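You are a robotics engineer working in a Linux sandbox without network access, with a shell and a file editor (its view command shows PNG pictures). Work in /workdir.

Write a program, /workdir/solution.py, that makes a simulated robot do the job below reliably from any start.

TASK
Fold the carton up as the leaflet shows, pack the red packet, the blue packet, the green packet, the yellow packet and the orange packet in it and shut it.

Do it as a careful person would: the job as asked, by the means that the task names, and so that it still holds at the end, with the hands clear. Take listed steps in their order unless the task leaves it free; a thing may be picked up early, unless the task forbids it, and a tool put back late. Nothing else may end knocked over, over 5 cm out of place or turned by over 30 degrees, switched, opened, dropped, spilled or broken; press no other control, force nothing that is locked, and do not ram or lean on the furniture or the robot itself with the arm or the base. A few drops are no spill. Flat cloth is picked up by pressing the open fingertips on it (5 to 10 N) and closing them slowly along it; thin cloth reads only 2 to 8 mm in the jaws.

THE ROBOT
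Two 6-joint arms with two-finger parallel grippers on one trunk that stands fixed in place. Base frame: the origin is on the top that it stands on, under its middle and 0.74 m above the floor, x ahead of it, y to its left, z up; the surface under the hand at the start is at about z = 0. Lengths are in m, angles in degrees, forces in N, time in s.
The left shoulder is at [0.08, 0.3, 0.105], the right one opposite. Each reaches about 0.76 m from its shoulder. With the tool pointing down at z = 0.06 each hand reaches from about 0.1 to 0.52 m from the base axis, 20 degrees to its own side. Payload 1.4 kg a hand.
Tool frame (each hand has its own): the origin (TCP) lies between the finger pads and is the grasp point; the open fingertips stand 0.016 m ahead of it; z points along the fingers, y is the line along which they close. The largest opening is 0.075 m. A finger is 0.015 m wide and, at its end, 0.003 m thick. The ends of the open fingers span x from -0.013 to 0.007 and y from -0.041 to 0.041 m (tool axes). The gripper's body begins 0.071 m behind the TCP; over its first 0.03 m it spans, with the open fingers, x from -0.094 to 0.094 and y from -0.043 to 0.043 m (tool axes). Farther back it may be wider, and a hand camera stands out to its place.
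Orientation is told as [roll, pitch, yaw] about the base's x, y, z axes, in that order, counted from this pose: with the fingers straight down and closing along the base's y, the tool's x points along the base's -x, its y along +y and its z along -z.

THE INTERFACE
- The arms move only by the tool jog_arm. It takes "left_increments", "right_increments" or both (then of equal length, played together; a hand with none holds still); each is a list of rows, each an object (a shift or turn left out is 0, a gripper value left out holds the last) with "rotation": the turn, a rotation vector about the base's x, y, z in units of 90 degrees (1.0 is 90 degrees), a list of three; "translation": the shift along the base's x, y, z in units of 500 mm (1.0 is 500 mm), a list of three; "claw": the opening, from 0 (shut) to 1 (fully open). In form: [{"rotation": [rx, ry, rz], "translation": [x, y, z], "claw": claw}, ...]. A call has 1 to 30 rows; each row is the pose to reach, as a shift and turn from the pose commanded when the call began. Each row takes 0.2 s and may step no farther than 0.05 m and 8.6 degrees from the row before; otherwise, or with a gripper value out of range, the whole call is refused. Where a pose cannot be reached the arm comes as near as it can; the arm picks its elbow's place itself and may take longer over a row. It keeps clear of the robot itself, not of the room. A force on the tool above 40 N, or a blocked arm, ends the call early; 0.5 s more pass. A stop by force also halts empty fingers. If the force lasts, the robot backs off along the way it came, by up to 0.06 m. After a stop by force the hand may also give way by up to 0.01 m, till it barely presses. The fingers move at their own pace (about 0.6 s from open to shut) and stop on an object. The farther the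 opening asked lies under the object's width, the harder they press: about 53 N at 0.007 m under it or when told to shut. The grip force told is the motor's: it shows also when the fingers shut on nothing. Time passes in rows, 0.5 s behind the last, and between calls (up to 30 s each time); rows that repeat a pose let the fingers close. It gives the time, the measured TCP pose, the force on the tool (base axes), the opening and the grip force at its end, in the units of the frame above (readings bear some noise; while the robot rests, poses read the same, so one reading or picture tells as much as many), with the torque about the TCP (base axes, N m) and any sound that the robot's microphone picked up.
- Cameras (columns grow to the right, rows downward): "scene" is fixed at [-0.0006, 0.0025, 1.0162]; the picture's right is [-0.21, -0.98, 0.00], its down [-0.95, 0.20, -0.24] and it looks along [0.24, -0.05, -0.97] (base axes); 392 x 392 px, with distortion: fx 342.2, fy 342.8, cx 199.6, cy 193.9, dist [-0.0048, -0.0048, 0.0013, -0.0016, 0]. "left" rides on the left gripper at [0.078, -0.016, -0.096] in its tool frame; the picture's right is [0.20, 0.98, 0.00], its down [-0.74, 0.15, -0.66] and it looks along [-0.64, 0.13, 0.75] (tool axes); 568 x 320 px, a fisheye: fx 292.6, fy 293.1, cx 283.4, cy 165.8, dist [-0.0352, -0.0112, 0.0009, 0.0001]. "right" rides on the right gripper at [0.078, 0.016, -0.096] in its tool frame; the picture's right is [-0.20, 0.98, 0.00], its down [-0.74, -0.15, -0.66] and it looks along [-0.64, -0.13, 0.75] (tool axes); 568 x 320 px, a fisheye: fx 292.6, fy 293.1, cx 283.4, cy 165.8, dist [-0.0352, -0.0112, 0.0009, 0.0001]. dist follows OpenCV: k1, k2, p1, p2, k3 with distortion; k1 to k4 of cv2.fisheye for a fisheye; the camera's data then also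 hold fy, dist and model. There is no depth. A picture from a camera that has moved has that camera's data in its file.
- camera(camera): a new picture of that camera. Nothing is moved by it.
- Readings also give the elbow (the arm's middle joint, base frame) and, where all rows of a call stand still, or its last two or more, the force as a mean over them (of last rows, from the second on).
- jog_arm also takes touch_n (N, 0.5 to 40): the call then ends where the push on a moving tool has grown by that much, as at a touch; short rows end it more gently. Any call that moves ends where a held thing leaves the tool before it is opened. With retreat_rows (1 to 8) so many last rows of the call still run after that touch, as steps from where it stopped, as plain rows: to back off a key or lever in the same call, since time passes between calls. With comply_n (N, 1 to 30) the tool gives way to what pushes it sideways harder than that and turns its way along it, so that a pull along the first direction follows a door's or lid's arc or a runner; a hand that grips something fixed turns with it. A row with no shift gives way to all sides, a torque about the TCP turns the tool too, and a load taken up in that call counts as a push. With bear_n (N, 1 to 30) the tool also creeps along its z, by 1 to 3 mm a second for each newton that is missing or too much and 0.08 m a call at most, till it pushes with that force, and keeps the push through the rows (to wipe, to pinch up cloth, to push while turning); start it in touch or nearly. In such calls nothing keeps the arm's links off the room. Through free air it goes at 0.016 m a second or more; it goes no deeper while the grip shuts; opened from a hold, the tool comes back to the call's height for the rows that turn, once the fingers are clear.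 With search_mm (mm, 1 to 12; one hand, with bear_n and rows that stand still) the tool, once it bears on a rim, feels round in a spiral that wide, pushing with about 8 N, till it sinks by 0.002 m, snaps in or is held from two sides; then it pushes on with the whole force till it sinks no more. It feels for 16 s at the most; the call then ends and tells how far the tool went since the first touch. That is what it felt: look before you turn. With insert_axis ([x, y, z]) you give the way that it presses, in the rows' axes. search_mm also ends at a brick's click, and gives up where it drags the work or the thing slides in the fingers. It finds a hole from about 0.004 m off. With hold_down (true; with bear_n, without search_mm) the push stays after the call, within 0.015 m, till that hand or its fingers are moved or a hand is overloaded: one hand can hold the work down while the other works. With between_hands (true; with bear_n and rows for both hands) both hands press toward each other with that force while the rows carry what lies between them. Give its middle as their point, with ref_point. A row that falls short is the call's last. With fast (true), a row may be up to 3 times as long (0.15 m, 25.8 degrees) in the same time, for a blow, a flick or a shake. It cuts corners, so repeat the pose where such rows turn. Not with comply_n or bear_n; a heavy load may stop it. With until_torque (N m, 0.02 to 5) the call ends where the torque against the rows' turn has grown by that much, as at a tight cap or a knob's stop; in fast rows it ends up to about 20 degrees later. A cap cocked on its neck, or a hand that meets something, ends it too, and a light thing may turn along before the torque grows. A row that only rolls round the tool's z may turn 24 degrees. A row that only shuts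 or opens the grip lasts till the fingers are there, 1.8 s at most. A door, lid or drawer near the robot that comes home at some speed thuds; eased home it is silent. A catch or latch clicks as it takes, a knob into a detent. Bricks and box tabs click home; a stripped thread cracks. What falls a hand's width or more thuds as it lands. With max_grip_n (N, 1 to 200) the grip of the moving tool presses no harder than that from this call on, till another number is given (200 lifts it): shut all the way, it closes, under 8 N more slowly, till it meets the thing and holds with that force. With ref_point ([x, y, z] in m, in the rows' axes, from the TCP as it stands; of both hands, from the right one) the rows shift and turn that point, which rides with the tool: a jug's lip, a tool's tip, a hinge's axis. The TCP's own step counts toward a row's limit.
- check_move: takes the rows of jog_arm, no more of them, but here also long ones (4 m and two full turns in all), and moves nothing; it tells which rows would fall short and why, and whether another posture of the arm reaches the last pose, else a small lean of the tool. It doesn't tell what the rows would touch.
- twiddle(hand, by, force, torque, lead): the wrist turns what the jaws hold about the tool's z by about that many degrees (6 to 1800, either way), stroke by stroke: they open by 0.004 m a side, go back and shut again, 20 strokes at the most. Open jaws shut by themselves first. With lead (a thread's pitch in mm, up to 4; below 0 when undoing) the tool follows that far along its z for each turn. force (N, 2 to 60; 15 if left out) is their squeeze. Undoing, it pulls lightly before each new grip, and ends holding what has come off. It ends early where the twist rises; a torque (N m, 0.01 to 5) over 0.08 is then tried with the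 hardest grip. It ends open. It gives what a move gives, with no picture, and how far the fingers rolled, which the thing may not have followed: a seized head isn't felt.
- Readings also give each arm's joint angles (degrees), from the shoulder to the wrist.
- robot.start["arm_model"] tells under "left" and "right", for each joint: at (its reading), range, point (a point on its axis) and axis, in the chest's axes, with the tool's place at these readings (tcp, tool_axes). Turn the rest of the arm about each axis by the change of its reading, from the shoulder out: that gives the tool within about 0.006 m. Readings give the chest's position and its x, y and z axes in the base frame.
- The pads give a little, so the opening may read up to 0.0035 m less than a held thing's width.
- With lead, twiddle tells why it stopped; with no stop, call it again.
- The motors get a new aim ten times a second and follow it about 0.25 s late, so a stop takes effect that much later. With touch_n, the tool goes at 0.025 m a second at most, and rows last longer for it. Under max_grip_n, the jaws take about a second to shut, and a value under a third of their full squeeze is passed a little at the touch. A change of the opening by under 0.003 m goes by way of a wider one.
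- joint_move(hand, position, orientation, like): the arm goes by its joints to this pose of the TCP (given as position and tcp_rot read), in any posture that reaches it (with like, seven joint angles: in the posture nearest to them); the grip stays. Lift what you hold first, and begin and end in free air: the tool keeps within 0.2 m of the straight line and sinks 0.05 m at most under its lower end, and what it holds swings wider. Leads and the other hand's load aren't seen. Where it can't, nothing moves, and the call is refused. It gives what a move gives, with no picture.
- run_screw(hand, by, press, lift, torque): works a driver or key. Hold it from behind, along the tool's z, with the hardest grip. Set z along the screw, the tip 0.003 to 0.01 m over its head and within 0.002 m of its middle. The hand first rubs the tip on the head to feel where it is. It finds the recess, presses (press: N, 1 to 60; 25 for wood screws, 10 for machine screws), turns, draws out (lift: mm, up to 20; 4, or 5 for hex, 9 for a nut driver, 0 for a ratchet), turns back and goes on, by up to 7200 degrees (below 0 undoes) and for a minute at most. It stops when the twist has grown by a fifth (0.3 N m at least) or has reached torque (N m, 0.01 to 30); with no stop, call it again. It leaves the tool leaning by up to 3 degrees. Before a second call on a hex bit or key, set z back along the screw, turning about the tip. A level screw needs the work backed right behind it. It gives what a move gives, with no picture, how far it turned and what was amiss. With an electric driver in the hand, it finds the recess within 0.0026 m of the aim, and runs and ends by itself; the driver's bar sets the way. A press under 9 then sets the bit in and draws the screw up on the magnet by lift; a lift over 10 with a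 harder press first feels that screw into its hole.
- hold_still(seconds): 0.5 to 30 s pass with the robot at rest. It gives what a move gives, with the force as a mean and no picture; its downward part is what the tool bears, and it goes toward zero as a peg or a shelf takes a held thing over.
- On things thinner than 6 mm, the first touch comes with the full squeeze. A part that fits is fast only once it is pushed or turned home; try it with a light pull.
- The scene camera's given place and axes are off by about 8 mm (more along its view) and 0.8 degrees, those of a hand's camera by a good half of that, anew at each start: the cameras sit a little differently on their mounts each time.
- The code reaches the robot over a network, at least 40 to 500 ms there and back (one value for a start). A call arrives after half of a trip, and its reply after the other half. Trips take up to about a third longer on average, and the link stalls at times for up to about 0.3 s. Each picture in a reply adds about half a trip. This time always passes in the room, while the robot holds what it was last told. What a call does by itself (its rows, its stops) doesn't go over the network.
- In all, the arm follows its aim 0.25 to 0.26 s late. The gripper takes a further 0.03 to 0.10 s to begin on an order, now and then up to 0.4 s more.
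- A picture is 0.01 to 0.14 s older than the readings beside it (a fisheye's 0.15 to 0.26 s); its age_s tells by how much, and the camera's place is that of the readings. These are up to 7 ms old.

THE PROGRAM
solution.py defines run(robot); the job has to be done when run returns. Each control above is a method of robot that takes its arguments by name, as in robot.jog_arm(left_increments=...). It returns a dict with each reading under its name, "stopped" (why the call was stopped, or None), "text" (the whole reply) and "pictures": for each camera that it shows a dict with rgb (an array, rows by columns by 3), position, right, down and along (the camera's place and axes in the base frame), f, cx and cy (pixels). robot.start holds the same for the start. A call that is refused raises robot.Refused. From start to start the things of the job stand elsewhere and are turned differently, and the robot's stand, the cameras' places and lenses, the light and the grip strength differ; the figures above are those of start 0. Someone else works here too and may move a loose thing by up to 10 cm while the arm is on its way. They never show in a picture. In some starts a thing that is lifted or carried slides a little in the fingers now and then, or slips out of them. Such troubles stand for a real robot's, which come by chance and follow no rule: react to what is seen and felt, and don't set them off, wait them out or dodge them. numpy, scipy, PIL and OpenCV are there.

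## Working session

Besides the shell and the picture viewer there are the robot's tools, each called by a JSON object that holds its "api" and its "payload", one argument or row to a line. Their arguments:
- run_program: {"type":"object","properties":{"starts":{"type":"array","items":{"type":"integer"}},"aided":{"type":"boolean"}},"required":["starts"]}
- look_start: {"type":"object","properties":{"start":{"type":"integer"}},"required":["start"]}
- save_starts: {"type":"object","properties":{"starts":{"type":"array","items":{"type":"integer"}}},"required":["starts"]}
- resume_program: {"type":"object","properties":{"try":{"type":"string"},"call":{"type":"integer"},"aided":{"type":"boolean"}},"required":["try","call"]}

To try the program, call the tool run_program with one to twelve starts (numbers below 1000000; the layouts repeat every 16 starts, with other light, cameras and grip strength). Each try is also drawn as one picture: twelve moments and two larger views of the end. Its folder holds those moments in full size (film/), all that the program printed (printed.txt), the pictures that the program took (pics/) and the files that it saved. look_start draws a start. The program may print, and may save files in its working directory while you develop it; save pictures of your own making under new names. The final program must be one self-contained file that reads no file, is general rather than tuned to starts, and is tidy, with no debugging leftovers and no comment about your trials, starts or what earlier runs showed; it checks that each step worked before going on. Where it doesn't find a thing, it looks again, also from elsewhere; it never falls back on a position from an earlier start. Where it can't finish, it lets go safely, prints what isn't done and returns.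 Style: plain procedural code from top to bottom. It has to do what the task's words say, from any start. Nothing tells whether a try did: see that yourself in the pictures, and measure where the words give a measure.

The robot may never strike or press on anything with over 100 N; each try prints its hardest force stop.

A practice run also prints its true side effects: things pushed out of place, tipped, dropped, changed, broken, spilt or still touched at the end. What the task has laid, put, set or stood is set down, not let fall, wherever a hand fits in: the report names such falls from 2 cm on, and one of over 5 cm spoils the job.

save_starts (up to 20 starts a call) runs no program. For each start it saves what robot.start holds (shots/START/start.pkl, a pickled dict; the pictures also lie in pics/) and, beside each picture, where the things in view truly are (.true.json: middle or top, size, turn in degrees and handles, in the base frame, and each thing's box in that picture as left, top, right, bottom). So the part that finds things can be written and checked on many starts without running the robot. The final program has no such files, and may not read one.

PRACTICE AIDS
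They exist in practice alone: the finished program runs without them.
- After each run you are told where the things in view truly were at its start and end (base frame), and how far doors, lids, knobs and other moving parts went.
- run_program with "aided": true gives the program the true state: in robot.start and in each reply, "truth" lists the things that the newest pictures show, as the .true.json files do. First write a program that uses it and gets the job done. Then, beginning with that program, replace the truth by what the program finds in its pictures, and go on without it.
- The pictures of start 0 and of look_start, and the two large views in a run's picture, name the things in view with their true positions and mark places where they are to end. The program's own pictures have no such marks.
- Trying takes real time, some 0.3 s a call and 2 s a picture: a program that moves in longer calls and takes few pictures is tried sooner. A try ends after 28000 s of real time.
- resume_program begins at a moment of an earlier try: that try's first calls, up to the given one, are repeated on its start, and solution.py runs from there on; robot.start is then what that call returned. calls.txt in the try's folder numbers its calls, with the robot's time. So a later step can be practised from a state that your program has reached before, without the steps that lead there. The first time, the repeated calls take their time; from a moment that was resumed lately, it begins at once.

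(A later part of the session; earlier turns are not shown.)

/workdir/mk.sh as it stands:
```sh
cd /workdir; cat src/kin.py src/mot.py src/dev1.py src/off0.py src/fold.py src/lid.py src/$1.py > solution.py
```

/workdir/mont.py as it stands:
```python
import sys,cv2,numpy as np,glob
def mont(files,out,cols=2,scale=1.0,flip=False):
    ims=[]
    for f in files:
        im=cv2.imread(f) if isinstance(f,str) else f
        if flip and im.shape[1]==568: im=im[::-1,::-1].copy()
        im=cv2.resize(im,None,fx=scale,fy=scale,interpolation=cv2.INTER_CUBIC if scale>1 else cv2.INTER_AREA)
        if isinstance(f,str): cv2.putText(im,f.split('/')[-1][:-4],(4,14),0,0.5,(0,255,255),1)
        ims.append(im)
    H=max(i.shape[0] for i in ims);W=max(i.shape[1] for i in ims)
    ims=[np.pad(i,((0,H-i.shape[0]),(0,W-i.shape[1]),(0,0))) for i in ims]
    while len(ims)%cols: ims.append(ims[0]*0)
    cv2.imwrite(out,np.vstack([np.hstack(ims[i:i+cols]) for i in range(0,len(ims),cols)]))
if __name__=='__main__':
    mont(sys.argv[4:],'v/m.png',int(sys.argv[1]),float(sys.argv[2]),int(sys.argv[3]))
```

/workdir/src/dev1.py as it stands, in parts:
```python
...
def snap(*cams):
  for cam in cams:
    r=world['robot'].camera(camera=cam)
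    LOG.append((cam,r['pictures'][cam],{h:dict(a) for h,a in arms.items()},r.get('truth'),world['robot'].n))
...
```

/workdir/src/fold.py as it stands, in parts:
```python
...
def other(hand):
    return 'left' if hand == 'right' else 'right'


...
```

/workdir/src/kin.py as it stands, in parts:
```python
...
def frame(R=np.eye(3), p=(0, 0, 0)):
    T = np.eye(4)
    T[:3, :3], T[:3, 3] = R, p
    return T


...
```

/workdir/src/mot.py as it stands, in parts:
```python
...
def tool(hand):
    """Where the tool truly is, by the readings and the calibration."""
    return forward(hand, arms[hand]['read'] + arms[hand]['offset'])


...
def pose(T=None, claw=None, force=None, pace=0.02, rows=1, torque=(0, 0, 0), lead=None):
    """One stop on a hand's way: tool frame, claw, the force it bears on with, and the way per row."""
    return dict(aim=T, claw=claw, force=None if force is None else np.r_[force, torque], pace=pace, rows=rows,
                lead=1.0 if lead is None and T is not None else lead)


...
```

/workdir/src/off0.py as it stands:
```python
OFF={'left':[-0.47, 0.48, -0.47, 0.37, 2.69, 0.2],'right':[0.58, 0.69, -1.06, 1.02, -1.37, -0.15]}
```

View /workdir/v/m.png

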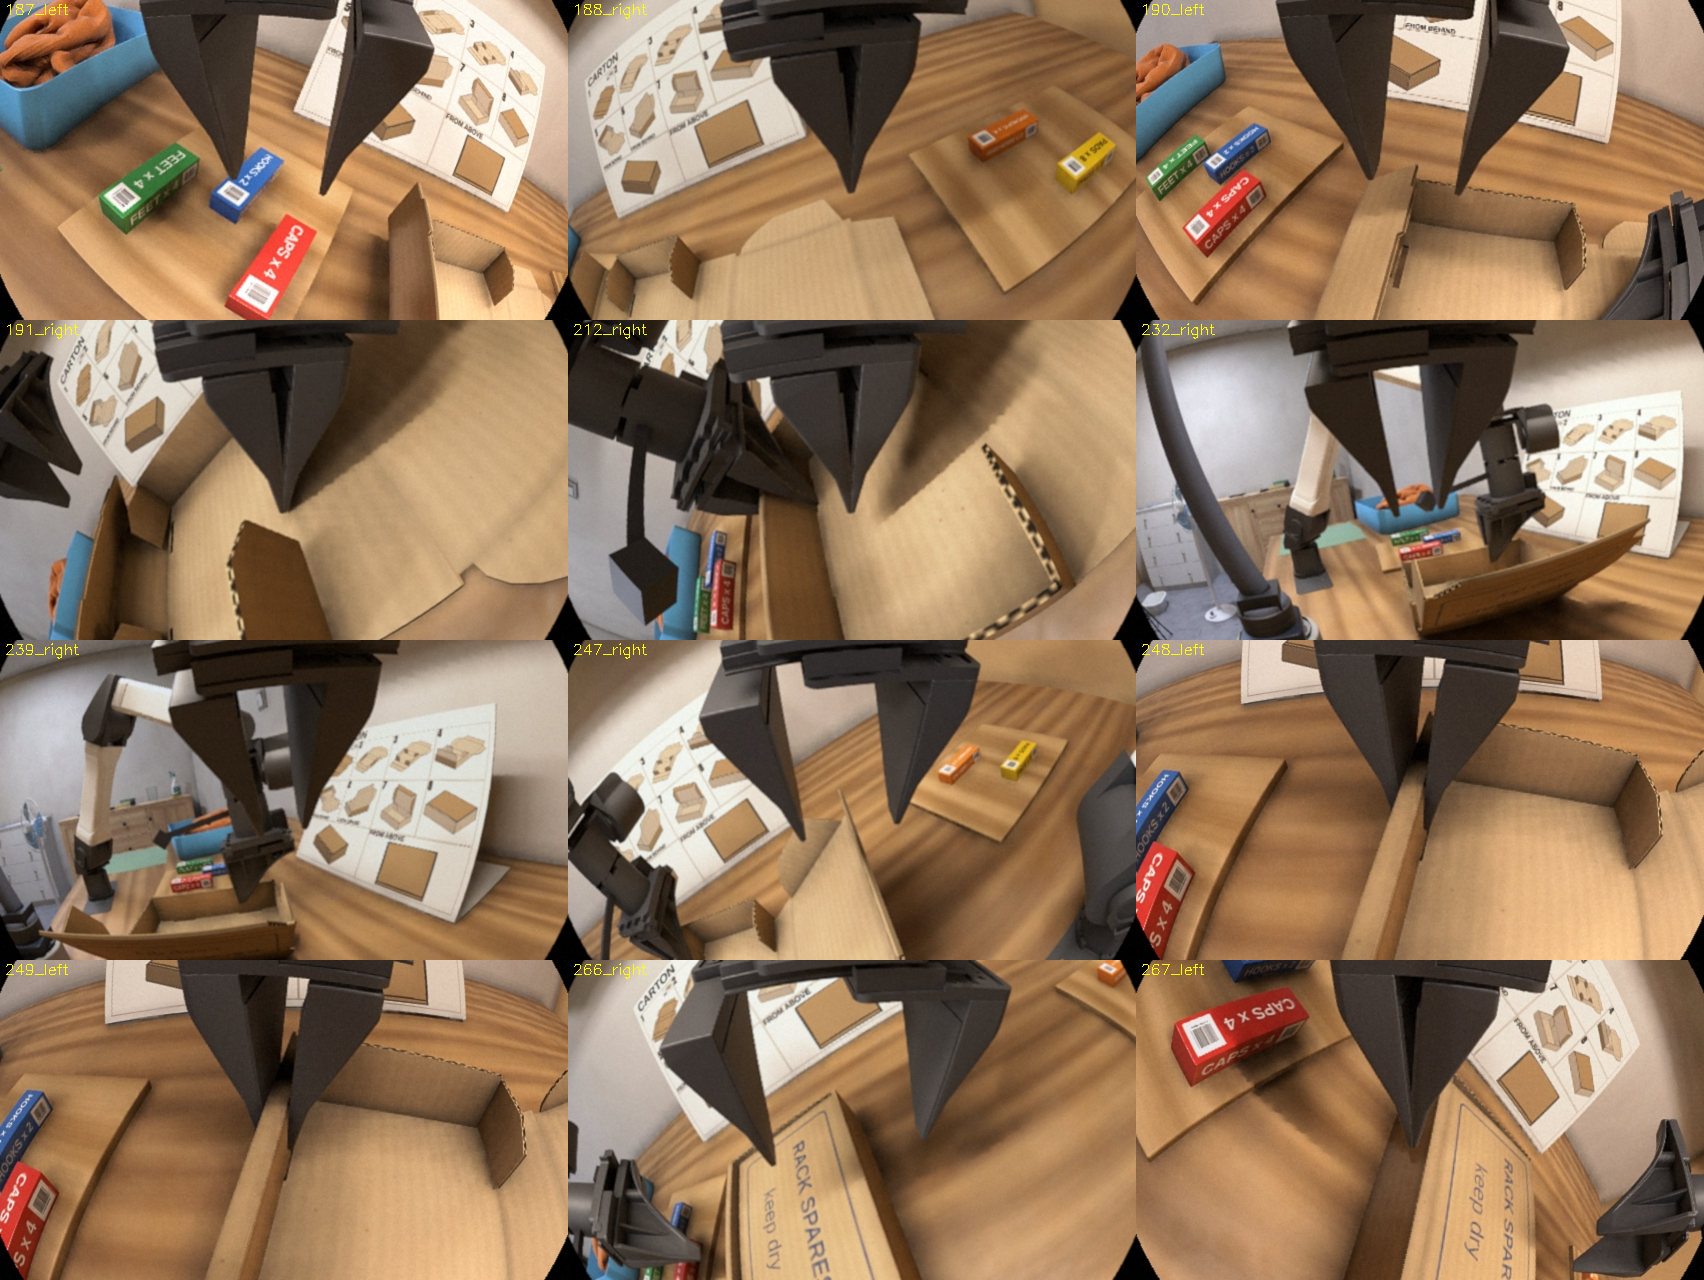

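```bash
cd /workdir && cat > src/e20.py <<'E'
def polar(h,head,rad,z,pitch=0,lean=0,roll=0):
    a=np.radians(head)*SIDE[h]
    return frame(rz(a)@ry(np.radians(pitch))@rx(np.radians(-SIDE[h]*lean))@rz(np.radians(SIDE[h]*roll))@DOWN,(0.06+rad*np.cos(a),0.3*SIDE[h]+rad*np.sin(a),z))
def main():
    for h in HANDS:
        arms[h]['offset']=np.zeros(6);arms[h]['aim']=tool(h)
        if 'pictures' in world['robot'].start: LOG.append((h,world['robot'].start['pictures'][h],{h:dict(a) for h,a in arms.items()},world['robot'].start.get('truth'),0))
    inner=[(-45,.19,.135,-4,0,0),(-55,.25,.14,-4,0,-20),(-25,.33,.13,0,0,-75),(-35,.33,.09,-5,20,-10),(-58,.26,.09,-25,15,50),(-58,.24,.08,-5,-10,45),(-60,.2,.1,-15,-10,-10)]
    outer=[(-15,.22,.135,-4,0,0),(-5,.17,.135,-4,0,0),(30,.2,.135,-4,0,0),(55,.2,.135,-4,0,0)]
    for h in HANDS:
        for i,v in enumerate(inner):
            w={h:pose(polar(h,*v),1,pace=.04)}
            if i<len(outer): w[other(h)]=pose(polar(other(h),*outer[i if h=='right' else 3-i]),1,pace=.04)
            go('v',**w);snap(*w)
E
python3 local.py e20 "dict(lay=7)" 2>&1 | cut -c1-150
```

```text
3 v box=242,-67,1,35,0 | l 94,218,119 e0,0,0 f5,-9,6 w75 | r -282,-287,119 e0,-1,0 f2,-10,6 w75
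4 v | l 62,155,124 e0,-1,0 f2,12,-7 w75 | r -198,-267,119 e0,1,0 f-7,8,-6 w75
5 v | l 227,120,114 e0,0,0 f-8,14,-7 w75 | r -136,-171,119 e0,0,0 f6,-8,6 w75
6 v | l 169,93,75 e0,0,0 f7,-14,5 w75 | r -76,-161,119 e0,0,0 f-11,2,-6 w75
7 v | l 42,140,76 e0,0,0 f8,-8,5 w75
8 v | l 51,165,64 e0,0,0 f4,11,-5 w75
9 v | l 47,202,85 e0,0,0 f-1,-9,6 w75
10 v | l 203,237,119 e0,0,0 f-8,7,-7 w75 | r -96,-53,119 e0,0,0 f10,-2,6 w75
11 v | l 191,296,119 e0,0,0 f4,-9,6 w75 | r -47,-1,124 e1,0,0 f-10,-6,-7 w75
12 v | l 261,387,119 e0,-1,0 f-10,-1,-6 w75 | r 42,-145,114 e0,0,0 f-16,3,-7 w75
13 v | l 250,473,119 e1,-1,0 f-9,-6,-6 w75 | r 47,-81,75 e0,0,0 f16,-2,5 w75
14 v | r -40,22,76 e0,0,0 f10,-5,5 w75
15 v | r -61,6,64 e0,0,0 f-9,-8,-5 w75
16 v | r -97,-3,85 e0,0,0 f8,4,6 w75
34 s in 8 s
```

```bash
cd /workdir && sh mk.sh e20
```

```text
(no output)
```

{"api": "run_program", "payload": {
  "starts": [1,2,3,4,5,6,7,8,9,10],
  "aided": true
}}

```text
start 1: the program ran to its end; ended at 36 s after 36 calls; force stops 0; side effects: none; picture: runs/049_start1/film.png
truly, at the start (base frame, m): carton middle [0.185, -0.067, 0.002], turned -95.0 degrees; red packet middle [0.277, 0.331, 0.019], turned 22.0 degrees; carton inside top [0.187, -0.067, 0.003], turned -95.0 degrees; blue packet middle [0.242, 0.258, 0.018], turned 22.0 degrees; green packet middle [0.318, 0.229, 0.019], turned 22.0 degrees; yellow packet middle [0.325, -0.398, 0.018], turned 168.0 degrees; orange packet middle [0.302, -0.312, 0.018], turned 168.0 degrees; right order board middle [0.314, -0.355, 0.005], turned 78.0 degrees; carton right lid wing middle [0.351, -0.19, 0.002], turned to 0.0 degrees (shut 90.0, open 0.0); left order board middle [0.27, 0.269, 0.005], turned -68.0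 degrees; carton right back ear middle [0.263, -0.193, 0.002], turned to 0.0 degrees (shut 90.0, open 0.0); carton lid flap middle [0.437, -0.089, 0.002], turned to 0.0 degrees (shut 90.0, open 0.0); carton lid middle [0.358, -0.082, 0.002], turned to -0.0 degrees (shut 90.0, open 0.0); carton right side middle [0.175, -0.185, 0.002], turned to 0.0 degrees (shut 90.0, open 0.0); carton leaflet middle [0.573, 0.071, 0.133], turned -97.0 degrees; carton back wall middle [0.274, -0.074, 0.002], turned to -0.0 degrees (shut 90.0, open 0.0)
truly, at the end (base frame, m): carton middle [0.185, -0.067, 0.002], turned -95.0 degrees; red packet middle [0.277, 0.331, 0.019], turned 22.0 degrees; carton inside top [0.187, -0.067, 0.003], turned -95.0 degrees; blue packet middle [0.242, 0.258, 0.018], turned 22.0 degrees; green packet middle [0.318, 0.229, 0.019], turned 22.0 degrees; yellow packet middle [0.325, -0.398, 0.018], turned 168.0 degrees; orange packet middle [0.302, -0.312, 0.018], turned 168.0 degrees; carton right side middle [0.175, -0.185, 0.002], turned to 0.0 degrees (shut 90.0, open 0.0); carton front wall middle [0.096, -0.059, 0.002], turned to -0.0 degrees (shut 90.0, open 0.0); carton right front ear middle [0.084, -0.177, 0.002], turned to -0.0 degrees (shut 90.0, open 0.0); carton wall top middle [0.071, -0.057, 0.002], turned to -0.0 degrees (shut 90.0, open 0.0); carton back wall middle [0.274, -0.074, 0.002], turned to -0.0 degrees (shut 90.0, open 0.0); carton right back ear middle [0.263, -0.193, 0.002], turned to 0.0 degrees (shut 90.0, open 0.0); carton inner wall middle [0.045, -0.054, 0.002], turned to 0.0 degrees (shut 90.0, open 0.0); dish cloth middle [0.116, 0.594, 0.0], its own corners [[-0.011, 0.724, 0.001], [-0.016, 0.475, 0.001], [0.237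, 0.468, 0.001], [0.241, 0.717, 0.001]], 100% lying open; carton left side middle [0.196, 0.052, 0.002], turned to 0.0 degrees (shut 90.0, open 0.0)
truly, parts that move: carton right lid wing turns from 90 (shut) to 0 (open) degrees: 0 at the start, 0 to 0 on the way, 0 at the end; carton right back ear turns from 90 (shut) to 0 (open) degrees: 0 at the start, 0 to 0 on the way, 0 at the end; carton lid flap turns from 90 (shut) to 0 (open) degrees: 0 at the start, 0 to 0 on the way, 0 at the end; carton lid turns from 90 (shut) to 0 (open) degrees: -0 at the start, -0 to -0 on the way, -0 at the end; carton right side turns from 90 (shut) to 0 (open) degrees: 0 at the start, 0 to 0 on the way, 0 at the end; carton back wall turns from 90 (shut) to 0 (open) degrees: -0 at the start, -0 to -0 on the way, -0 at the end; carton left side turns from 90 (shut) to 0 (open) degrees: 0 at the start, 0 to 0 on the way, 0 at the end; carton left front ear turns from 90 (shut) to 0 (open) degrees: -0 at the start, -0 to -0 on the way, -0 at the end

start 2: the program ran to its end; ended at 46 s after 36 calls; force stops 0; side effects: none; picture: runs/049_start2/film.png
truly, at the start (base frame, m): carton middle [0.186, -0.055, 0.002], turned -77.0 degrees; red packet middle [0.377, 0.264, 0.019], turned -55.0 degrees; blue packet middle [0.298, 0.282, 0.018], turned -55.0 degrees; green packet middle [0.287, 0.201, 0.019], turned -55.0 degrees; yellow packet middle [0.268, -0.389, 0.018], turned 110.0 degrees; orange packet middle [0.33, -0.324, 0.018], turned 110.0 degrees; left order board middle [0.315, 0.257, 0.005], turned -145.0 degrees; right order board middle [0.299, -0.357, 0.005], turned 20.0 degrees; carton right lid wing middle [0.382, -0.122,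 0.002], turned to 0.0 degrees (shut 90.0, open 0.0); carton right back ear middle [0.299, -0.152, 0.002], turned to 0.0 degrees (shut 90.0, open 0.0); carton left lid wing middle [0.334, 0.09, 0.002], turned to 0.0 degrees (shut 90.0, open 0.0); carton right side middle [0.212, -0.171, 0.002], turned to 0.0 degrees (shut 90.0, open 0.0); carton leaflet middle [0.577, -0.096, 0.133], turned -92.0 degrees; carton left back ear middle [0.246, 0.08, 0.002], turned to 0.0 degrees (shut 90.0, open 0.0); orange t-shirt middle [0.411, 0.579, 0.035], its own corners (two of the hem, then the upper outer ends) [[0.383, 0.545, 0.006], [0.394, 0.603, 0.005], [0.379, 0.665, 0.005], [0.448, 0.531, 0.005]], the middle of its top edge [0.427, 0.635, 0.026], 20% lying open; carton lid middle [0.355, -0.017, 0.002], turned to -0.0 degrees (shut 90.0, open 0.0)
truly, at the end (base frame, m): carton middle [0.186, -0.055, 0.002], turned -77.0 degrees; red packet middle [0.377, 0.264, 0.019], turned -55.0 degrees; carton inside top [0.188, -0.055, 0.003], turned -77.0 degrees; blue packet middle [0.298, 0.282, 0.018], turned -55.0 degrees; green packet middle [0.287, 0.201, 0.019], turned -55.0 degrees; orange packet middle [0.33, -0.324, 0.018], turned 110.0 degrees; carton front wall middle [0.099, -0.075, 0.002], turned to -0.0 degrees (shut 90.0, open 0.0); carton right front ear middle [0.123, -0.191, 0.002], turned to -0.0 degrees (shut 90.0, open 0.0); carton right side middle [0.212, -0.171, 0.002], turned to 0.0 degrees (shut 90.0, open 0.0); carton wall top middle [0.074, -0.08, 0.002], turned to -0.0 degrees (shut 90.0, open 0.0); carton inner wall middle [0.049, -0.086, 0.002], turned to 0.0 degrees (shut 90.0, open 0.0); carton right back ear middle [0.299, -0.152, 0.002],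 turned to 0.0 degrees (shut 90.0, open 0.0); carton back wall middle [0.273, -0.035, 0.002], turned to -0.0 degrees (shut 90.0, open 0.0); dish cloth middle [0.116, 0.594, 0.0], its own corners [[-0.011, 0.724, 0.001], [-0.016, 0.475, 0.001], [0.237, 0.468, 0.001], [0.241, 0.717, 0.001]], 100% lying open; carton left front ear middle [0.07, 0.041, 0.002], turned to -0.0 degrees (shut 90.0, open 0.0); carton left side middle [0.16, 0.061, 0.002], turned to 0.0 degrees (shut 90.0, open 0.0)
truly, parts that move: carton right lid wing turns from 90 (shut) to 0 (open) degrees: 0 at the start, 0 to 0 on the way, 0 at the end; carton right back ear turns from 90 (shut) to 0 (open) degrees: 0 at the start, 0 to 0 on the way, 0 at the end; carton left lid wing turns from 90 (shut) to 0 (open) degrees: 0 at the start, 0 to 0 on the way, 0 at the end; carton right side turns from 90 (shut) to 0 (open) degrees: 0 at the start, 0 to 0 on the way, 0 at the end; carton left back ear turns from 90 (shut) to 0 (open) degrees: 0 at the start, 0 to 0 on the way, 0 at the end; carton lid turns from 90 (shut) to 0 (open) degrees: -0 at the start, -0 to -0 on the way, -0 at the end; carton left side turns from 90 (shut) to 0 (open) degrees: 0 at the start, 0 to 0 on the way, 0 at the end; carton left front ear turns from 90 (shut) to 0 (open) degrees: -0 at the start, -0 to -0 on the way, -0 at the end

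start 3: the program ran to its end; ended at 36 s after 36 calls; force stops 0; side effects: none; picture: runs/049_start3/film.png
truly, at the start (base frame, m): carton middle [0.185, 0.024, 0.002], turned -78.0 degrees; red packet middle [0.404, 0.298, 0.019], turned -106.0 degrees; blue packet middle [0.368, 0.371, 0.018], turned -106.0 degrees; green packet middle [0.298, 0.329, 0.019], turned -106.0 degrees; yellow packet middle [0.288, -0.279, 0.018], turned -33.0 degrees; orange packet middle [0.277, -0.368, 0.018], turned -33.0 degrees; left order board middle [0.36, 0.342, 0.005], turned 164.0 degrees; right order board middle [0.282, -0.324, 0.005], turned -123.0 degrees; carton left lid wing middle [0.334, 0.167, 0.002], turned to 0.0 degrees (shut 90.0, open 0.0); carton left back ear middle [0.247, 0.159, 0.002], turned to 0.0 degrees (shut 90.0, open 0.0); carton lid flap middle [0.432, 0.076, 0.002], turned to 0.0 degrees (shut 90.0, open 0.0); carton lid middle [0.354, 0.06, 0.002], turned to -0.0 degrees (shut 90.0, open 0.0); carton right back ear middle [0.296, -0.074, 0.002], turned to 0.0 degrees (shut 90.0, open 0.0); carton right lid wing middle [0.379, -0.046, 0.002], turned to 0.0 degrees (shut 90.0, open 0.0); carton right side middle [0.209, -0.093, 0.002], turned to 0.0 degrees (shut 90.0, open 0.0); carton back wall middle [0.272, 0.042, 0.002], turned to -0.0 degrees (shut 90.0, open 0.0)
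truly, at the end (base frame, m): carton middle [0.185, 0.024, 0.002], turned -78.0 degrees; red packet middle [0.404, 0.298, 0.019], turned -106.0 degrees; carton inside top [0.186, 0.024, 0.003], turned -78.0 degrees; blue packet middle [0.368, 0.371, 0.018], turned -106.0 degrees; green packet middle [0.298, 0.329, 0.019], turned -106.0 degrees; yellow packet middle [0.288, -0.279, 0.018], turned -33.0 degrees; orange packet middle [0.277, -0.368, 0.018], turned -33.0 degrees; carton right front ear middle [0.12, -0.112, 0.002], turned to -0.0 degrees (shut 90.0, open 0.0); carton right side middle [0.209, -0.093, 0.002], turned to 0.0 degrees (shut 90.0, open 0.0); carton right back ear middle [0.296, -0.074, 0.002], turned to 0.0 degrees (shut 90.0, open 0.0); carton front wall middle [0.097, 0.005, 0.002], turned to -0.0 degrees (shut 90.0, open 0.0); carton wall top middle [0.072, 0.0, 0.002], turned to -0.0 degrees (shut 90.0, open 0.0); carton inner wall middle [0.047, -0.005, 0.002], turned to 0.0 degrees (shut 90.0, open 0.0); carton back wall middle [0.272, 0.042, 0.002], turned to -0.0 degrees (shut 90.0, open 0.0); right order board middle [0.282, -0.324, 0.005], turned -123.0 degrees; carton right lid wing middle [0.379, -0.046, 0.002], turned to 0.0 degrees (shut 90.0, open 0.0)
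truly, parts that move: carton left lid wing turns from 90 (shut) to 0 (open) degrees: 0 at the start, 0 to 0 on the way, 0 at the end; carton left back ear turns from 90 (shut) to 0 (open) degrees: 0 at the start, 0 to 0 on the way, 0 at the end; carton lid flap turns from 90 (shut) to 0 (open) degrees: 0 at the start, 0 to 0 on the way, 0 at the end; carton lid turns from 90 (shut) to 0 (open) degrees: -0 at the start, -0 to -0 on the way, -0 at the end; carton right back ear turns from 90 (shut) to 0 (open) degrees: 0 at the start, 0 to 0 on the way, 0 at the end; carton right lid wing turns from 90 (shut) to 0 (open) degrees: 0 at the start, 0 to 0 on the way, 0 at the end; carton right side turns from 90 (shut) to 0 (open) degrees: 0 at the start, 0 to 0 on the way, 0 at the end; carton back wall turns from 90 (shut) to 0 (open) degrees: -0 at the start, -0 to -0 on the way, -0 at the end

start 4: the program ran to its end; ended at 34 s after 36 calls; force stops 0; side effects: none; picture: runs/049_start4/film.png
truly, at the start (base frame, m): carton middle [0.143, -0.053, 0.002], turned -91.0 degrees; red packet middle [0.266, 0.289, 0.019], turned 107.0 degrees; carton inside top [0.145, -0.053, 0.003], turned -91.0 degrees; blue packet middle [0.336, 0.247, 0.018], turned 107.0 degrees; green packet middle [0.371, 0.321, 0.019], turned 107.0 degrees; yellow packet middle [0.381, -0.293, 0.018], turned -82.0 degrees; orange packet middle [0.308, -0.344, 0.018], turned -82.0 degrees; right order board middle [0.345, -0.319, 0.005], turned -172.0 degrees; left order board middle [0.327, 0.276, 0.005], turned 17.0 degrees; carton right lid wing middle [0.316, -0.166, 0.002], turned to 0.0 degrees (shut 90.0, open 0.0); carton right back ear middle [0.229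, -0.174, 0.002], turned to 0.0 degrees (shut 90.0, open 0.0); carton lid flap middle [0.396, -0.059, 0.002], turned to 0.0 degrees (shut 90.0, open 0.0); carton lid middle [0.316, -0.057, 0.002], turned to -0.0 degrees (shut 90.0, open 0.0); carton left lid wing middle [0.322, 0.051, 0.002], turned to 0.0 degrees (shut 90.0, open 0.0); orange t-shirt middle [0.411, 0.579, 0.035], its own corners (two of the hem, then the upper outer ends) [[0.383, 0.545, 0.006], [0.394, 0.603, 0.005], [0.379, 0.665, 0.005], [0.448, 0.531, 0.005]], the middle of its top edge [0.427, 0.635, 0.026], 20% lying open; carton left back ear middle [0.234, 0.064, 0.002], turned to 0.0 degrees (shut 90.0, open 0.0)
truly, at the end (base frame, m): carton middle [0.143, -0.053, 0.002], turned -91.0 degrees; red packet middle [0.266, 0.289, 0.019], turned 107.0 degrees; carton inside top [0.145, -0.053, 0.003], turned -91.0 degrees; blue packet middle [0.336, 0.247, 0.018], turned 107.0 degrees; green packet middle [0.371, 0.321, 0.019], turned 107.0 degrees; yellow packet middle [0.381, -0.293, 0.018], turned -82.0 degrees; orange packet middle [0.308, -0.344, 0.018], turned -82.0 degrees; carton right side middle [0.14, -0.172, 0.002], turned to 0.0 degrees (shut 90.0, open 0.0); carton right back ear middle [0.229, -0.174, 0.002], turned to 0.0 degrees (shut 90.0, open 0.0); carton back wall middle [0.232, -0.055, 0.002], turned to -0.0 degrees (shut 90.0, open 0.0); carton right front ear middle [0.048, -0.17, 0.002], turned to -0.0 degrees (shut 90.0, open 0.0); carton front wall middle [0.054, -0.051, 0.002], turned to -0.0 degrees (shut 90.0, open 0.0); carton wall top middle [0.028, -0.05, 0.002], turned to -0.0 degrees (shut 90.0, open 0.0); carton right lid wing middle [0.316, -0.166, 0.002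], turned to 0.0 degrees (shut 90.0, open 0.0); carton inner wall middle [0.002, -0.05, 0.002], turned to 0.0 degrees (shut 90.0, open 0.0); carton lid middle [0.316, -0.057, 0.002], turned to -0.0 degrees (shut 90.0, open 0.0)
truly, parts that move: carton right lid wing turns from 90 (shut) to 0 (open) degrees: 0 at the start, 0 to 0 on the way, 0 at the end; carton right back ear turns from 90 (shut) to 0 (open) degrees: 0 at the start, 0 to 0 on the way, 0 at the end; carton lid flap turns from 90 (shut) to 0 (open) degrees: 0 at the start, 0 to 0 on the way, 0 at the end; carton lid turns from 90 (shut) to 0 (open) degrees: -0 at the start, -0 to -0 on the way, -0 at the end; carton left lid wing turns from 90 (shut) to 0 (open) degrees: 0 at the start, 0 to 0 on the way, 0 at the end; carton left back ear turns from 90 (shut) to 0 (open) degrees: 0 at the start, 0 to 0 on the way, 0 at the end; carton left side turns from 90 (shut) to 0 (open) degrees: 0 at the start, 0 to 0 on the way, 0 at the end; carton left front ear turns from 90 (shut) to 0 (open) degrees: -0 at the start, -0 to -0 on the way, -0 at the end

start 5: the program ran to its end; ended at 52 s after 36 calls; force stops 0; side effects: none; picture: runs/049_start5/film.png
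truly, at the start (base frame, m): carton middle [0.155, -0.106, 0.002], turned -102.0 degrees; red packet middle [0.398, 0.291, 0.019], turned -25.0 degrees; carton inside top [0.157, -0.106, 0.003], turned -102.0 degrees; blue packet middle [0.321, 0.266, 0.018], turned -25.0 degrees; green packet middle [0.352, 0.191, 0.019], turned -25.0 degrees; yellow packet middle [0.243, -0.435, 0.018], turned 124.0 degrees; orange packet middle [0.287, -0.357, 0.018], turned 124.0 degrees; left order board middle [0.348, 0.254, 0.005], turned -115.0 degrees; carton right lid wing middle [0.305, -0.248, 0.002], turned to 0.0 degrees (shut 90.0, open 0.0); carton lid flap middle [0.403, -0.158, 0.002], turned to 0.0 degrees (shut 90.0, open 0.0); carton lid middle [0.325, -0.141, 0.002], turned to -0.0 degrees (shut 90.0, open 0.0); right order board middle [0.265, -0.396, 0.005], turned 34.0 degrees; carton right back ear middle [0.218, -0.241, 0.002], turned to 0.0 degrees (shut 90.0, open 0.0); carton back wall middle [0.243, -0.124, 0.002], turned to -0.0 degrees (shut 90.0, open 0.0); carton left lid wing middle [0.35, -0.036, 0.002], turned to 0.0 degrees (shut 90.0, open 0.0); orange t-shirt middle [0.411, 0.579, 0.035], its own corners (two of the hem, then the upper outer ends) [[0.383, 0.545, 0.006], [0.394, 0.603, 0.005], [0.379, 0.665, 0.005], [0.448, 0.531, 0.005]], the middle of its top edge [0.427, 0.635, 0.026], 20% lying open
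truly, at the end (base frame, m): carton middle [0.155, -0.106, 0.002], turned -102.0 degrees; red packet middle [0.398, 0.291, 0.019], turned -25.0 degrees; carton inside top [0.157, -0.106, 0.003], turned -102.0 degrees; blue packet middle [0.321, 0.266, 0.018], turned -25.0 degrees; green packet middle [0.352, 0.191, 0.019], turned -25.0 degrees; yellow packet middle [0.243, -0.435, 0.018], turned 124.0 degrees; orange packet middle [0.287, -0.357, 0.018], turned 124.0 degrees; carton back wall middle [0.243, -0.124, 0.002], turned to -0.0 degrees (shut 90.0, open 0.0); carton front wall middle [0.068, -0.088, 0.002], turned to -0.0 degrees (shut 90.0, open 0.0); carton right side middle [0.131, -0.223, 0.002], turned to 0.0 degrees (shut 90.0, open 0.0); carton wall top middle [0.043, -0.083, 0.002], turned to -0.0 degrees (shut 90.0, open 0.0); carton right back ear middle [0.218, -0.241, 0.002], turned to 0.0 degrees (shut 90.0, open 0.0); carton left side middle [0.18, 0.011, 0.002], turned to 0.0 degrees (shut 90.0, open 0.0); carton right front ear middle [0.041, -0.204, 0.002], turned to -0.0 degrees (shut 90.0, open 0.0); carton inner wall middle [0.018, -0.077, 0.002], turned to 0.0 degrees (shut 90.0, open 0.0); carton left back ear middle [0.266, -0.008, 0.002], turned to 0.0 degrees (shut 90.0, open 0.0)
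truly, parts that move: carton right lid wing turns from 90 (shut) to 0 (open) degrees: 0 at the start, 0 to 0 on the way, 0 at the end; carton lid flap turns from 90 (shut) to 0 (open) degrees: 0 at the start, 0 to 0 on the way, 0 at the end; carton lid turns from 90 (shut) to 0 (open) degrees: -0 at the start, -0 to -0 on the way, -0 at the end; carton right back ear turns from 90 (shut) to 0 (open) degrees: 0 at the start, 0 to 0 on the way, 0 at the end; carton back wall turns from 90 (shut) to 0 (open) degrees: -0 at the start, -0 to -0 on the way, -0 at the end; carton left lid wing turns from 90 (shut) to 0 (open) degrees: 0 at the start, 0 to 0 on the way, 0 at the end; carton left side turns from 90 (shut) to 0 (open) degrees: 0 at the start, 0 to 0 on the way, 0 at the end; carton left front ear turns from 90 (shut) to 0 (open) degrees: -0 at the start, -0 to -0 on the way, -0 at the end

start 6: the program ran to its end; ended at 34 s after 36 calls; force stops 0; side effects: none; picture: runs/049_start6/film.png
truly, at the start (base frame, m): carton middle [0.171, -0.059, 0.002], turned -94.0 degrees; red packet middle [0.337, 0.302, 0.019], turned -28.0 degrees; carton inside top [0.173, -0.06, 0.003], turned -94.0 degrees; blue packet middle [0.259, 0.282, 0.018], turned -28.0 degrees; green packet middle [0.285, 0.205, 0.019], turned -28.0 degrees; yellow packet middle [0.287, -0.288, 0.018], turned 12.0 degrees; orange packet middle [0.343, -0.358, 0.018], turned 12.0 degrees; right order board middle [0.315, -0.323, 0.005], turned -78.0 degrees; left order board middle [0.285, 0.268, 0.005], turned -118.0 degrees; carton right lid wing middle [0.338, -0.181, 0.002], turned to 0.0 degrees (shut 90.0, open 0.0); carton right back ear middle [0.25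, -0.185, 0.002], turned to 0.0 degrees (shut 90.0, open 0.0); carton lid flap middle [0.423, -0.079, 0.002], turned to 0.0 degrees (shut 90.0, open 0.0); carton lid middle [0.344, -0.073, 0.002], turned to -0.0 degrees (shut 90.0, open 0.0); carton left lid wing middle [0.355, 0.036, 0.002], turned to 0.0 degrees (shut 90.0, open 0.0); carton right side middle [0.162, -0.178, 0.002], turned to 0.0 degrees (shut 90.0, open 0.0); carton back wall middle [0.26, -0.066, 0.002], turned to -0.0 degrees (shut 90.0, open 0.0)
truly, at the end (base frame, m): carton middle [0.171, -0.059, 0.002], turned -94.0 degrees; red packet middle [0.337, 0.302, 0.019], turned -28.0 degrees; carton inside top [0.173, -0.06, 0.003], turned -94.0 degrees; blue packet middle [0.259, 0.282, 0.018], turned -28.0 degrees; green packet middle [0.285, 0.205, 0.019], turned -28.0 degrees; yellow packet middle [0.287, -0.288, 0.018], turned 12.0 degrees; orange packet middle [0.343, -0.358, 0.018], turned 12.0 degrees; carton right side middle [0.162, -0.178, 0.002], turned to 0.0 degrees (shut 90.0, open 0.0); carton right back ear middle [0.25, -0.185, 0.002], turned to 0.0 degrees (shut 90.0, open 0.0); carton back wall middle [0.26, -0.066, 0.002], turned to -0.0 degrees (shut 90.0, open 0.0); carton right front ear middle [0.07, -0.171, 0.002], turned to -0.0 degrees (shut 90.0, open 0.0); carton front wall middle [0.082, -0.053, 0.002], turned to -0.0 degrees (shut 90.0, open 0.0); carton wall top middle [0.056, -0.051, 0.002], turned to -0.0 degrees (shut 90.0, open 0.0); dish cloth middle [0.116, 0.594, 0.0], its own corners [[-0.011, 0.724, 0.001], [-0.016, 0.475, 0.001], [0.237, 0.468, 0.001], [0.241, 0.717, 0.001]], 100% lying open; carton inner wall middle [0.031, -0.049, 0.002], turned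 to 0.0 degrees (shut 90.0, open 0.0); carton right lid wing middle [0.338, -0.181, 0.002], turned to 0.0 degrees (shut 90.0, open 0.0)
truly, parts that move: carton right lid wing turns from 90 (shut) to 0 (open) degrees: 0 at the start, 0 to 0 on the way, 0 at the end; carton right back ear turns from 90 (shut) to 0 (open) degrees: 0 at the start, 0 to 0 on the way, 0 at the end; carton lid flap turns from 90 (shut) to 0 (open) degrees: 0 at the start, 0 to 0 on the way, 0 at the end; carton lid turns from 90 (shut) to 0 (open) degrees: -0 at the start, -0 to -0 on the way, -0 at the end; carton left lid wing turns from 90 (shut) to 0 (open) degrees: 0 at the start, 0 to 0 on the way, 0 at the end; carton right side turns from 90 (shut) to 0 (open) degrees: 0 at the start, 0 to 0 on the way, 0 at the end; carton back wall turns from 90 (shut) to 0 (open) degrees: -0 at the start, -0 to -0 on the way, -0 at the end; carton left side turns from 90 (shut) to 0 (open) degrees: 0 at the start, 0 to 0 on the way, 0 at the end

start 7: the program ran to its end; ended at 35 s after 36 calls; force stops 0; side effects: none; picture: runs/049_start7/film.png
truly, at the start (base frame, m): carton middle [0.213, -0.088, 0.002], turned -56.0 degrees; red packet middle [0.311, 0.195, 0.019], turned -168.0 degrees; carton inside top [0.214, -0.087, 0.003], turned -56.0 degrees; blue packet middle [0.358, 0.261, 0.018], turned -168.0 degrees; green packet middle [0.288, 0.303, 0.019], turned -168.0 degrees; yellow packet middle [0.37, -0.449, 0.018], turned -115.0 degrees; orange packet middle [0.281, -0.452, 0.018], turned -115.0 degrees; left order board middle [0.329, 0.255, 0.005], turned 102.0 degrees; right order board middle [0.326, -0.451, 0.005], turned 155.0 degrees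; carton left lid wing middle [0.299, 0.1, 0.002], turned to 0.0 degrees (shut 90.0, open 0.0); carton lid flap middle [0.423, 0.053, 0.002], turned to 0.0 degrees (shut 90.0, open 0.0); carton right front ear middle [0.203, -0.238, 0.002], turned to -0.0 degrees (shut 90.0, open 0.0); orange t-shirt middle [0.411, 0.579, 0.035], its own corners (two of the hem, then the upper outer ends) [[0.383, 0.545, 0.006], [0.394, 0.603, 0.005], [0.379, 0.665, 0.005], [0.448, 0.531, 0.005]], the middle of its top edge [0.427, 0.635, 0.026], 20% lying open; blue washing tub middle [0.4, 0.58, 0.035], turned -90.0 degrees; carton lid middle [0.357, 0.008, 0.002], turned to -0.0 degrees (shut 90.0, open 0.0); carton left back ear middle [0.22, 0.06, 0.002], turned to 0.0 degrees (shut 90.0, open 0.0)
truly, at the end (base frame, m): carton middle [0.213, -0.088, 0.002], turned -56.0 degrees; red packet middle [0.311, 0.195, 0.019], turned -168.0 degrees; carton inside top [0.214, -0.087, 0.003], turned -56.0 degrees; blue packet middle [0.358, 0.261, 0.018], turned -168.0 degrees; green packet middle [0.288, 0.303, 0.019], turned -168.0 degrees; orange packet middle [0.281, -0.452, 0.018], turned -115.0 degrees; carton front wall middle [0.139, -0.138, 0.002], turned to -0.0 degrees (shut 90.0, open 0.0); carton wall top middle [0.117, -0.152, 0.002], turned to -0.0 degrees (shut 90.0, open 0.0); carton inner wall middle [0.096, -0.166, 0.002], turned to 0.0 degrees (shut 90.0, open 0.0); carton right front ear middle [0.203, -0.238, 0.002], turned to -0.0 degrees (shut 90.0, open 0.0); carton right side middle [0.279, -0.187, 0.002], turned to 0.0 degrees (shut 90.0, open 0.0); carton left front ear middle [0.07, -0.04, 0.002], turned to -0.0 degrees (shut 90.0, open 0.0); carton left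 side middle [0.147, 0.011, 0.002], turned to 0.0 degrees (shut 90.0, open 0.0); carton back wall middle [0.287, -0.038, 0.002], turned to -0.0 degrees (shut 90.0, open 0.0); dish cloth middle [0.116, 0.594, 0.0], its own corners [[-0.011, 0.724, 0.001], [-0.016, 0.475, 0.001], [0.237, 0.468, 0.001], [0.241, 0.717, 0.001]], 100% lying open; carton right back ear middle [0.353, -0.138, 0.002], turned to 0.0 degrees (shut 90.0, open 0.0)
truly, parts that move: carton left lid wing turns from 90 (shut) to 0 (open) degrees: 0 at the start, 0 to 0 on the way, 0 at the end; carton lid flap turns from 90 (shut) to 0 (open) degrees: 0 at the start, 0 to 0 on the way, 0 at the end; carton right front ear turns from 90 (shut) to 0 (open) degrees: -0 at the start, -0 to -0 on the way, -0 at the end; carton lid turns from 90 (shut) to 0 (open) degrees: -0 at the start, -0 to -0 on the way, -0 at the end; carton left back ear turns from 90 (shut) to 0 (open) degrees: 0 at the start, 0 to 0 on the way, 0 at the end; carton left side turns from 90 (shut) to 0 (open) degrees: 0 at the start, 0 to 0 on the way, 0 at the end; carton back wall turns from 90 (shut) to 0 (open) degrees: -0 at the start, -0 to -0 on the way, -0 at the end; carton left front ear turns from 90 (shut) to 0 (open) degrees: -0 at the start, -0 to -0 on the way, -0 at the end

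start 8: the program ran to its end; ended at 44 s after 36 calls; force stops 0; side effects: none; picture: runs/049_start8/film.png
truly, at the start (base frame, m): carton middle [0.154, 0.001, 0.002], turned -99.0 degrees; red packet middle [0.332, 0.318, 0.019], turned -132.0 degrees; carton inside top [0.156, 0.001, 0.003], turned -99.0 degrees; blue packet middle [0.332, 0.399, 0.018], turned -132.0 degrees; green packet middle [0.251, 0.392, 0.019], turned -132.0 degrees; yellow packet middle [0.356, -0.241, 0.018], turned -30.0 degrees; orange packet middle [0.35, -0.33, 0.018], turned -30.0 degrees; right order board middle [0.353, -0.285, 0.005], turned -120.0 degrees; left order board middle [0.312, 0.377, 0.005], turned 138.0 degrees; carton right lid wing middle [0.31, -0.135, 0.002], turned to 0.0 degrees (shut 90.0, open 0.0); carton left lid wing middle [0.346, 0.08, 0.002], turned to 0.0 degrees (shut 90.0, open 0.0); carton left back ear middle [0.261, 0.104, 0.002], turned to 0.0 degrees (shut 90.0, open 0.0); carton right back ear middle [0.222, -0.131, 0.002], turned to 0.0 degrees (shut 90.0, open 0.0); carton leaflet middle [0.61, 0.114, 0.133], turned -101.0 degrees; carton lid flap middle [0.404, -0.04, 0.002], turned to 0.0 degrees (shut 90.0, open 0.0); carton lid middle [0.325, -0.027, 0.002], turned to -0.0 degrees (shut 90.0, open 0.0)
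truly, at the end (base frame, m): carton middle [0.154, 0.001, 0.002], turned -99.0 degrees; red packet middle [0.332, 0.318, 0.019], turned -132.0 degrees; carton inside top [0.156, 0.001, 0.003], turned -99.0 degrees; blue packet middle [0.332, 0.399, 0.018], turned -132.0 degrees; green packet middle [0.251, 0.392, 0.019], turned -132.0 degrees; yellow packet middle [0.356, -0.241, 0.018], turned -30.0 degrees; orange packet middle [0.35, -0.33, 0.018], turned -30.0 degrees; carton right side middle [0.135, -0.117, 0.002], turned to 0.0 degrees (shut 90.0, open 0.0); carton right back ear middle [0.222, -0.131, 0.002], turned to 0.0 degrees (shut 90.0, open 0.0); carton right front ear middle [0.044, -0.102, 0.002], turned to -0.0 degrees (shut 90.0, open 0.0); carton back wall middle [0.242, -0.014, 0.002], turned to -0.0 degrees (shut 90.0, open 0.0); carton right lid wing middle [0.31, -0.135, 0.002], turned to 0.0 degrees (shut 90.0, open 0.0); carton front wall middle [0.066, 0.015, 0.002], turned to -0.0 degrees (shut 90.0, open 0.0); left order board middle [0.312, 0.377, 0.005], turned 138.0 degrees; carton wall top middle [0.041, 0.02, 0.002], turned to -0.0 degrees (shut 90.0, open 0.0); carton lid middle [0.325, -0.027, 0.002], turned to -0.0 degrees (shut 90.0, open 0.0)
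truly, parts that move: carton right lid wing turns from 90 (shut) to 0 (open) degrees: 0 at the start, 0 to 0 on the way, 0 at the end; carton left lid wing turns from 90 (shut) to 0 (open) degrees: 0 at the start, 0 to 0 on the way, 0 at the end; carton left back ear turns from 90 (shut) to 0 (open) degrees: 0 at the start, 0 to 0 on the way, 0 at the end; carton right back ear turns from 90 (shut) to 0 (open) degrees: 0 at the start, 0 to 0 on the way, 0 at the end; carton lid flap turns from 90 (shut) to 0 (open) degrees: 0 at the start, 0 to 0 on the way, 0 at the end; carton lid turns from 90 (shut) to 0 (open) degrees: -0 at the start, -0 to -0 on the way, -0 at the end; carton left side turns from 90 (shut) to 0 (open) degrees: 0 at the start, 0 to 0 on the way, 0 at the end; carton left front ear turns from 90 (shut) to 0 (open) degrees: -0 at the start, -0 to -0 on the way, -0 at the end

start 9: the program ran to its end; ended at 33 s after 36 calls; force stops 0; side effects: none; picture: runs/049_start9/film.png
truly, at the start (base frame, m): carton middle [0.186, 0.096, 0.002], turned -120.0 degrees; red packet middle [0.124, 0.522, 0.019], turned 98.0 degrees; blue packet middle [0.187, 0.471, 0.018], turned 98.0 degrees; green packet middle [0.232, 0.538, 0.019], turned 98.0 degrees; yellow packet middle [0.326, -0.287, 0.018], turned 130.0 degrees; orange packet middle [0.361, -0.204, 0.018], turned 130.0 degrees; right order board middle [0.344, -0.246, 0.005], turned 40.0 degrees; carton left back ear middle [0.322, 0.156, 0.002], turned to 0.0 degrees (shut 90.0, open 0.0); carton leaflet middle [0.616, 0.262, 0.133], turned -82.0 degrees; carton left side middle [0.245, 0.2, 0.002], turned to 0.0 degrees (shut 90.0, open 0.0); carton left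 lid wing middle [0.393, 0.104, 0.002], turned to 0.0 degrees (shut 90.0, open 0.0); carton left front ear middle [0.165, 0.245, 0.002], turned to -0.0 degrees (shut 90.0, open 0.0); carton right lid wing middle [0.286, -0.085, 0.002], turned to 0.0 degrees (shut 90.0, open 0.0); carton lid flap middle [0.406, -0.028, 0.002], turned to 0.0 degrees (shut 90.0, open 0.0); carton back wall middle [0.264, 0.052, 0.002], turned to -0.0 degrees (shut 90.0, open 0.0); carton lid middle [0.337, 0.011, 0.002], turned to -0.0 degrees (shut 90.0, open 0.0)
truly, at the end (base frame, m): carton middle [0.186, 0.096, 0.002], turned -120.0 degrees; red packet middle [0.124, 0.522, 0.019], turned 98.0 degrees; blue packet middle [0.187, 0.471, 0.018], turned 98.0 degrees; green packet middle [0.232, 0.538, 0.019], turned 98.0 degrees; yellow packet middle [0.326, -0.287, 0.018], turned 130.0 degrees; orange packet middle [0.361, -0.204, 0.018], turned 130.0 degrees; carton right back ear middle [0.205, -0.051, 0.002], turned to 0.0 degrees (shut 90.0, open 0.0); left order board middle [0.182, 0.501, 0.005], turned 8.0 degrees; carton right side middle [0.127, -0.007, 0.002], turned to 0.0 degrees (shut 90.0, open 0.0); carton right lid wing middle [0.286, -0.085, 0.002], turned to 0.0 degrees (shut 90.0, open 0.0); carton right front ear middle [0.048, 0.038, 0.002], turned to -0.0 degrees (shut 90.0, open 0.0); carton back wall middle [0.264, 0.052, 0.002], turned to -0.0 degrees (shut 90.0, open 0.0); right order board middle [0.344, -0.246, 0.005], turned 40.0 degrees; carton lid middle [0.337, 0.011, 0.002], turned to -0.0 degrees (shut 90.0, open 0.0); carton left front ear middle [0.165, 0.245, 0.002], turned to -0.0 degrees (shut 90.0, open 0.0); carton lid flap middle [0.406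, -0.028, 0.002], turned to 0.0 degrees (shut 90.0, open 0.0)
truly, parts that move: carton left back ear turns from 90 (shut) to 0 (open) degrees: 0 at the start, 0 to 0 on the way, 0 at the end; carton left side turns from 90 (shut) to 0 (open) degrees: 0 at the start, 0 to 0 on the way, 0 at the end; carton left lid wing turns from 90 (shut) to 0 (open) degrees: 0 at the start, 0 to 0 on the way, 0 at the end; carton left front ear turns from 90 (shut) to 0 (open) degrees: -0 at the start, -0 to -0 on the way, -0 at the end; carton right lid wing turns from 90 (shut) to 0 (open) degrees: 0 at the start, 0 to 0 on the way, 0 at the end; carton lid flap turns from 90 (shut) to 0 (open) degrees: 0 at the start, 0 to 0 on the way, 0 at the end; carton back wall turns from 90 (shut) to 0 (open) degrees: -0 at the start, -0 to -0 on the way, -0 at the end; carton lid turns from 90 (shut) to 0 (open) degrees: -0 at the start, -0 to -0 on the way, -0 at the end

start 10: the program ran to its end; ended at 33 s after 36 calls; force stops 0; side effects: none; picture: runs/049_start10/film.png
truly, at the start (base frame, m): carton middle [0.19, 0.017, 0.002], turned -77.0 degrees; red packet middle [0.299, 0.302, 0.019], turned -140.0 degrees; carton inside top [0.192, 0.017, 0.003], turned -77.0 degrees; blue packet middle [0.31, 0.382, 0.018], turned -140.0 degrees; green packet middle [0.229, 0.386, 0.019], turned -140.0 degrees; yellow packet middle [0.305, -0.281, 0.018], turned 91.0 degrees; orange packet middle [0.384, -0.239, 0.018], turned 91.0 degrees; right order board middle [0.345, -0.26, 0.005], turned 1.0 degrees; left order board middle [0.287, 0.363, 0.005], turned 130.0 degrees; carton left lid wing middle [0.338, 0.161, 0.002], turned to 0.0 degrees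 (shut 90.0, open 0.0); carton left back ear middle [0.251, 0.152, 0.002], turned to 0.0 degrees (shut 90.0, open 0.0); carton leaflet middle [0.594, 0.134, 0.133], turned -74.0 degrees; carton lid flap middle [0.437, 0.072, 0.002], turned to 0.0 degrees (shut 90.0, open 0.0); carton right back ear middle [0.303, -0.08, 0.002], turned to 0.0 degrees (shut 90.0, open 0.0); carton lid middle [0.359, 0.054, 0.002], turned to -0.0 degrees (shut 90.0, open 0.0); carton right lid wing middle [0.386, -0.051, 0.002], turned to 0.0 degrees (shut 90.0, open 0.0)
truly, at the end (base frame, m): carton middle [0.19, 0.017, 0.002], turned -77.0 degrees; red packet middle [0.299, 0.302, 0.019], turned -140.0 degrees; carton inside top [0.192, 0.017, 0.003], turned -77.0 degrees; blue packet middle [0.31, 0.382, 0.018], turned -140.0 degrees; green packet middle [0.229, 0.386, 0.019], turned -140.0 degrees; yellow packet middle [0.305, -0.281, 0.018], turned 91.0 degrees; orange packet middle [0.384, -0.239, 0.018], turned 91.0 degrees; carton right front ear middle [0.126, -0.119, 0.002], turned to -0.0 degrees (shut 90.0, open 0.0); carton right side middle [0.216, -0.099, 0.002], turned to 0.0 degrees (shut 90.0, open 0.0); carton right back ear middle [0.303, -0.08, 0.002], turned to 0.0 degrees (shut 90.0, open 0.0); carton front wall middle [0.103, -0.002, 0.002], turned to -0.0 degrees (shut 90.0, open 0.0); carton wall top middle [0.078, -0.008, 0.002], turned to -0.0 degrees (shut 90.0, open 0.0); carton inner wall middle [0.053, -0.014, 0.002], turned to 0.0 degrees (shut 90.0, open 0.0); left order board middle [0.287, 0.363, 0.005], turned 130.0 degrees; right order board middle [0.345, -0.26, 0.005], turned 1.0 degrees; carton back wall middle [0.277, 0.036, 0.002], turned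 to -0.0 degrees (shut 90.0, open 0.0)
truly, parts that move: carton left lid wing turns from 90 (shut) to 0 (open) degrees: 0 at the start, 0 to 0 on the way, 0 at the end; carton left back ear turns from 90 (shut) to 0 (open) degrees: 0 at the start, 0 to 0 on the way, 0 at the end; carton lid flap turns from 90 (shut) to 0 (open) degrees: 0 at the start, 0 to 0 on the way, 0 at the end; carton right back ear turns from 90 (shut) to 0 (open) degrees: 0 at the start, 0 to 0 on the way, 0 at the end; carton lid turns from 90 (shut) to 0 (open) degrees: -0 at the start, -0 to -0 on the way, -0 at the end; carton right lid wing turns from 90 (shut) to 0 (open) degrees: 0 at the start, 0 to 0 on the way, 0 at the end; carton left side turns from 90 (shut) to 0 (open) degrees: 0 at the start, 0 to 0 on the way, 0 at the end; carton left front ear turns from 90 (shut) to 0 (open) degrees: -0 at the start, -0 to -0 on the way, -0 at the end
```

```bash
cd /workdir; ls -d runs/* | tail -10; grep -h '!' runs/049*/notes.txt runs/05*/notes.txt | head
```

```text
runs/049_start1
runs/049_start10
runs/049_start2
runs/049_start3
runs/049_start4
runs/049_start5
runs/049_start6
runs/049_start7
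runs/049_start8
runs/049_start9grep: runs/05*/notes.txt: No such file or directory
```

```bash
cd /workdir && python3 mont.py 4 .7 1 $(ls runs/049_start3/pics/*.png | grep -v /000_ | head -12) $(for s in 1 2 4 5 6 7 9 10; do ls runs/049_start$s/pics/*.png | grep -v /000_ | head -1; done)
```

```text
(no output)
```

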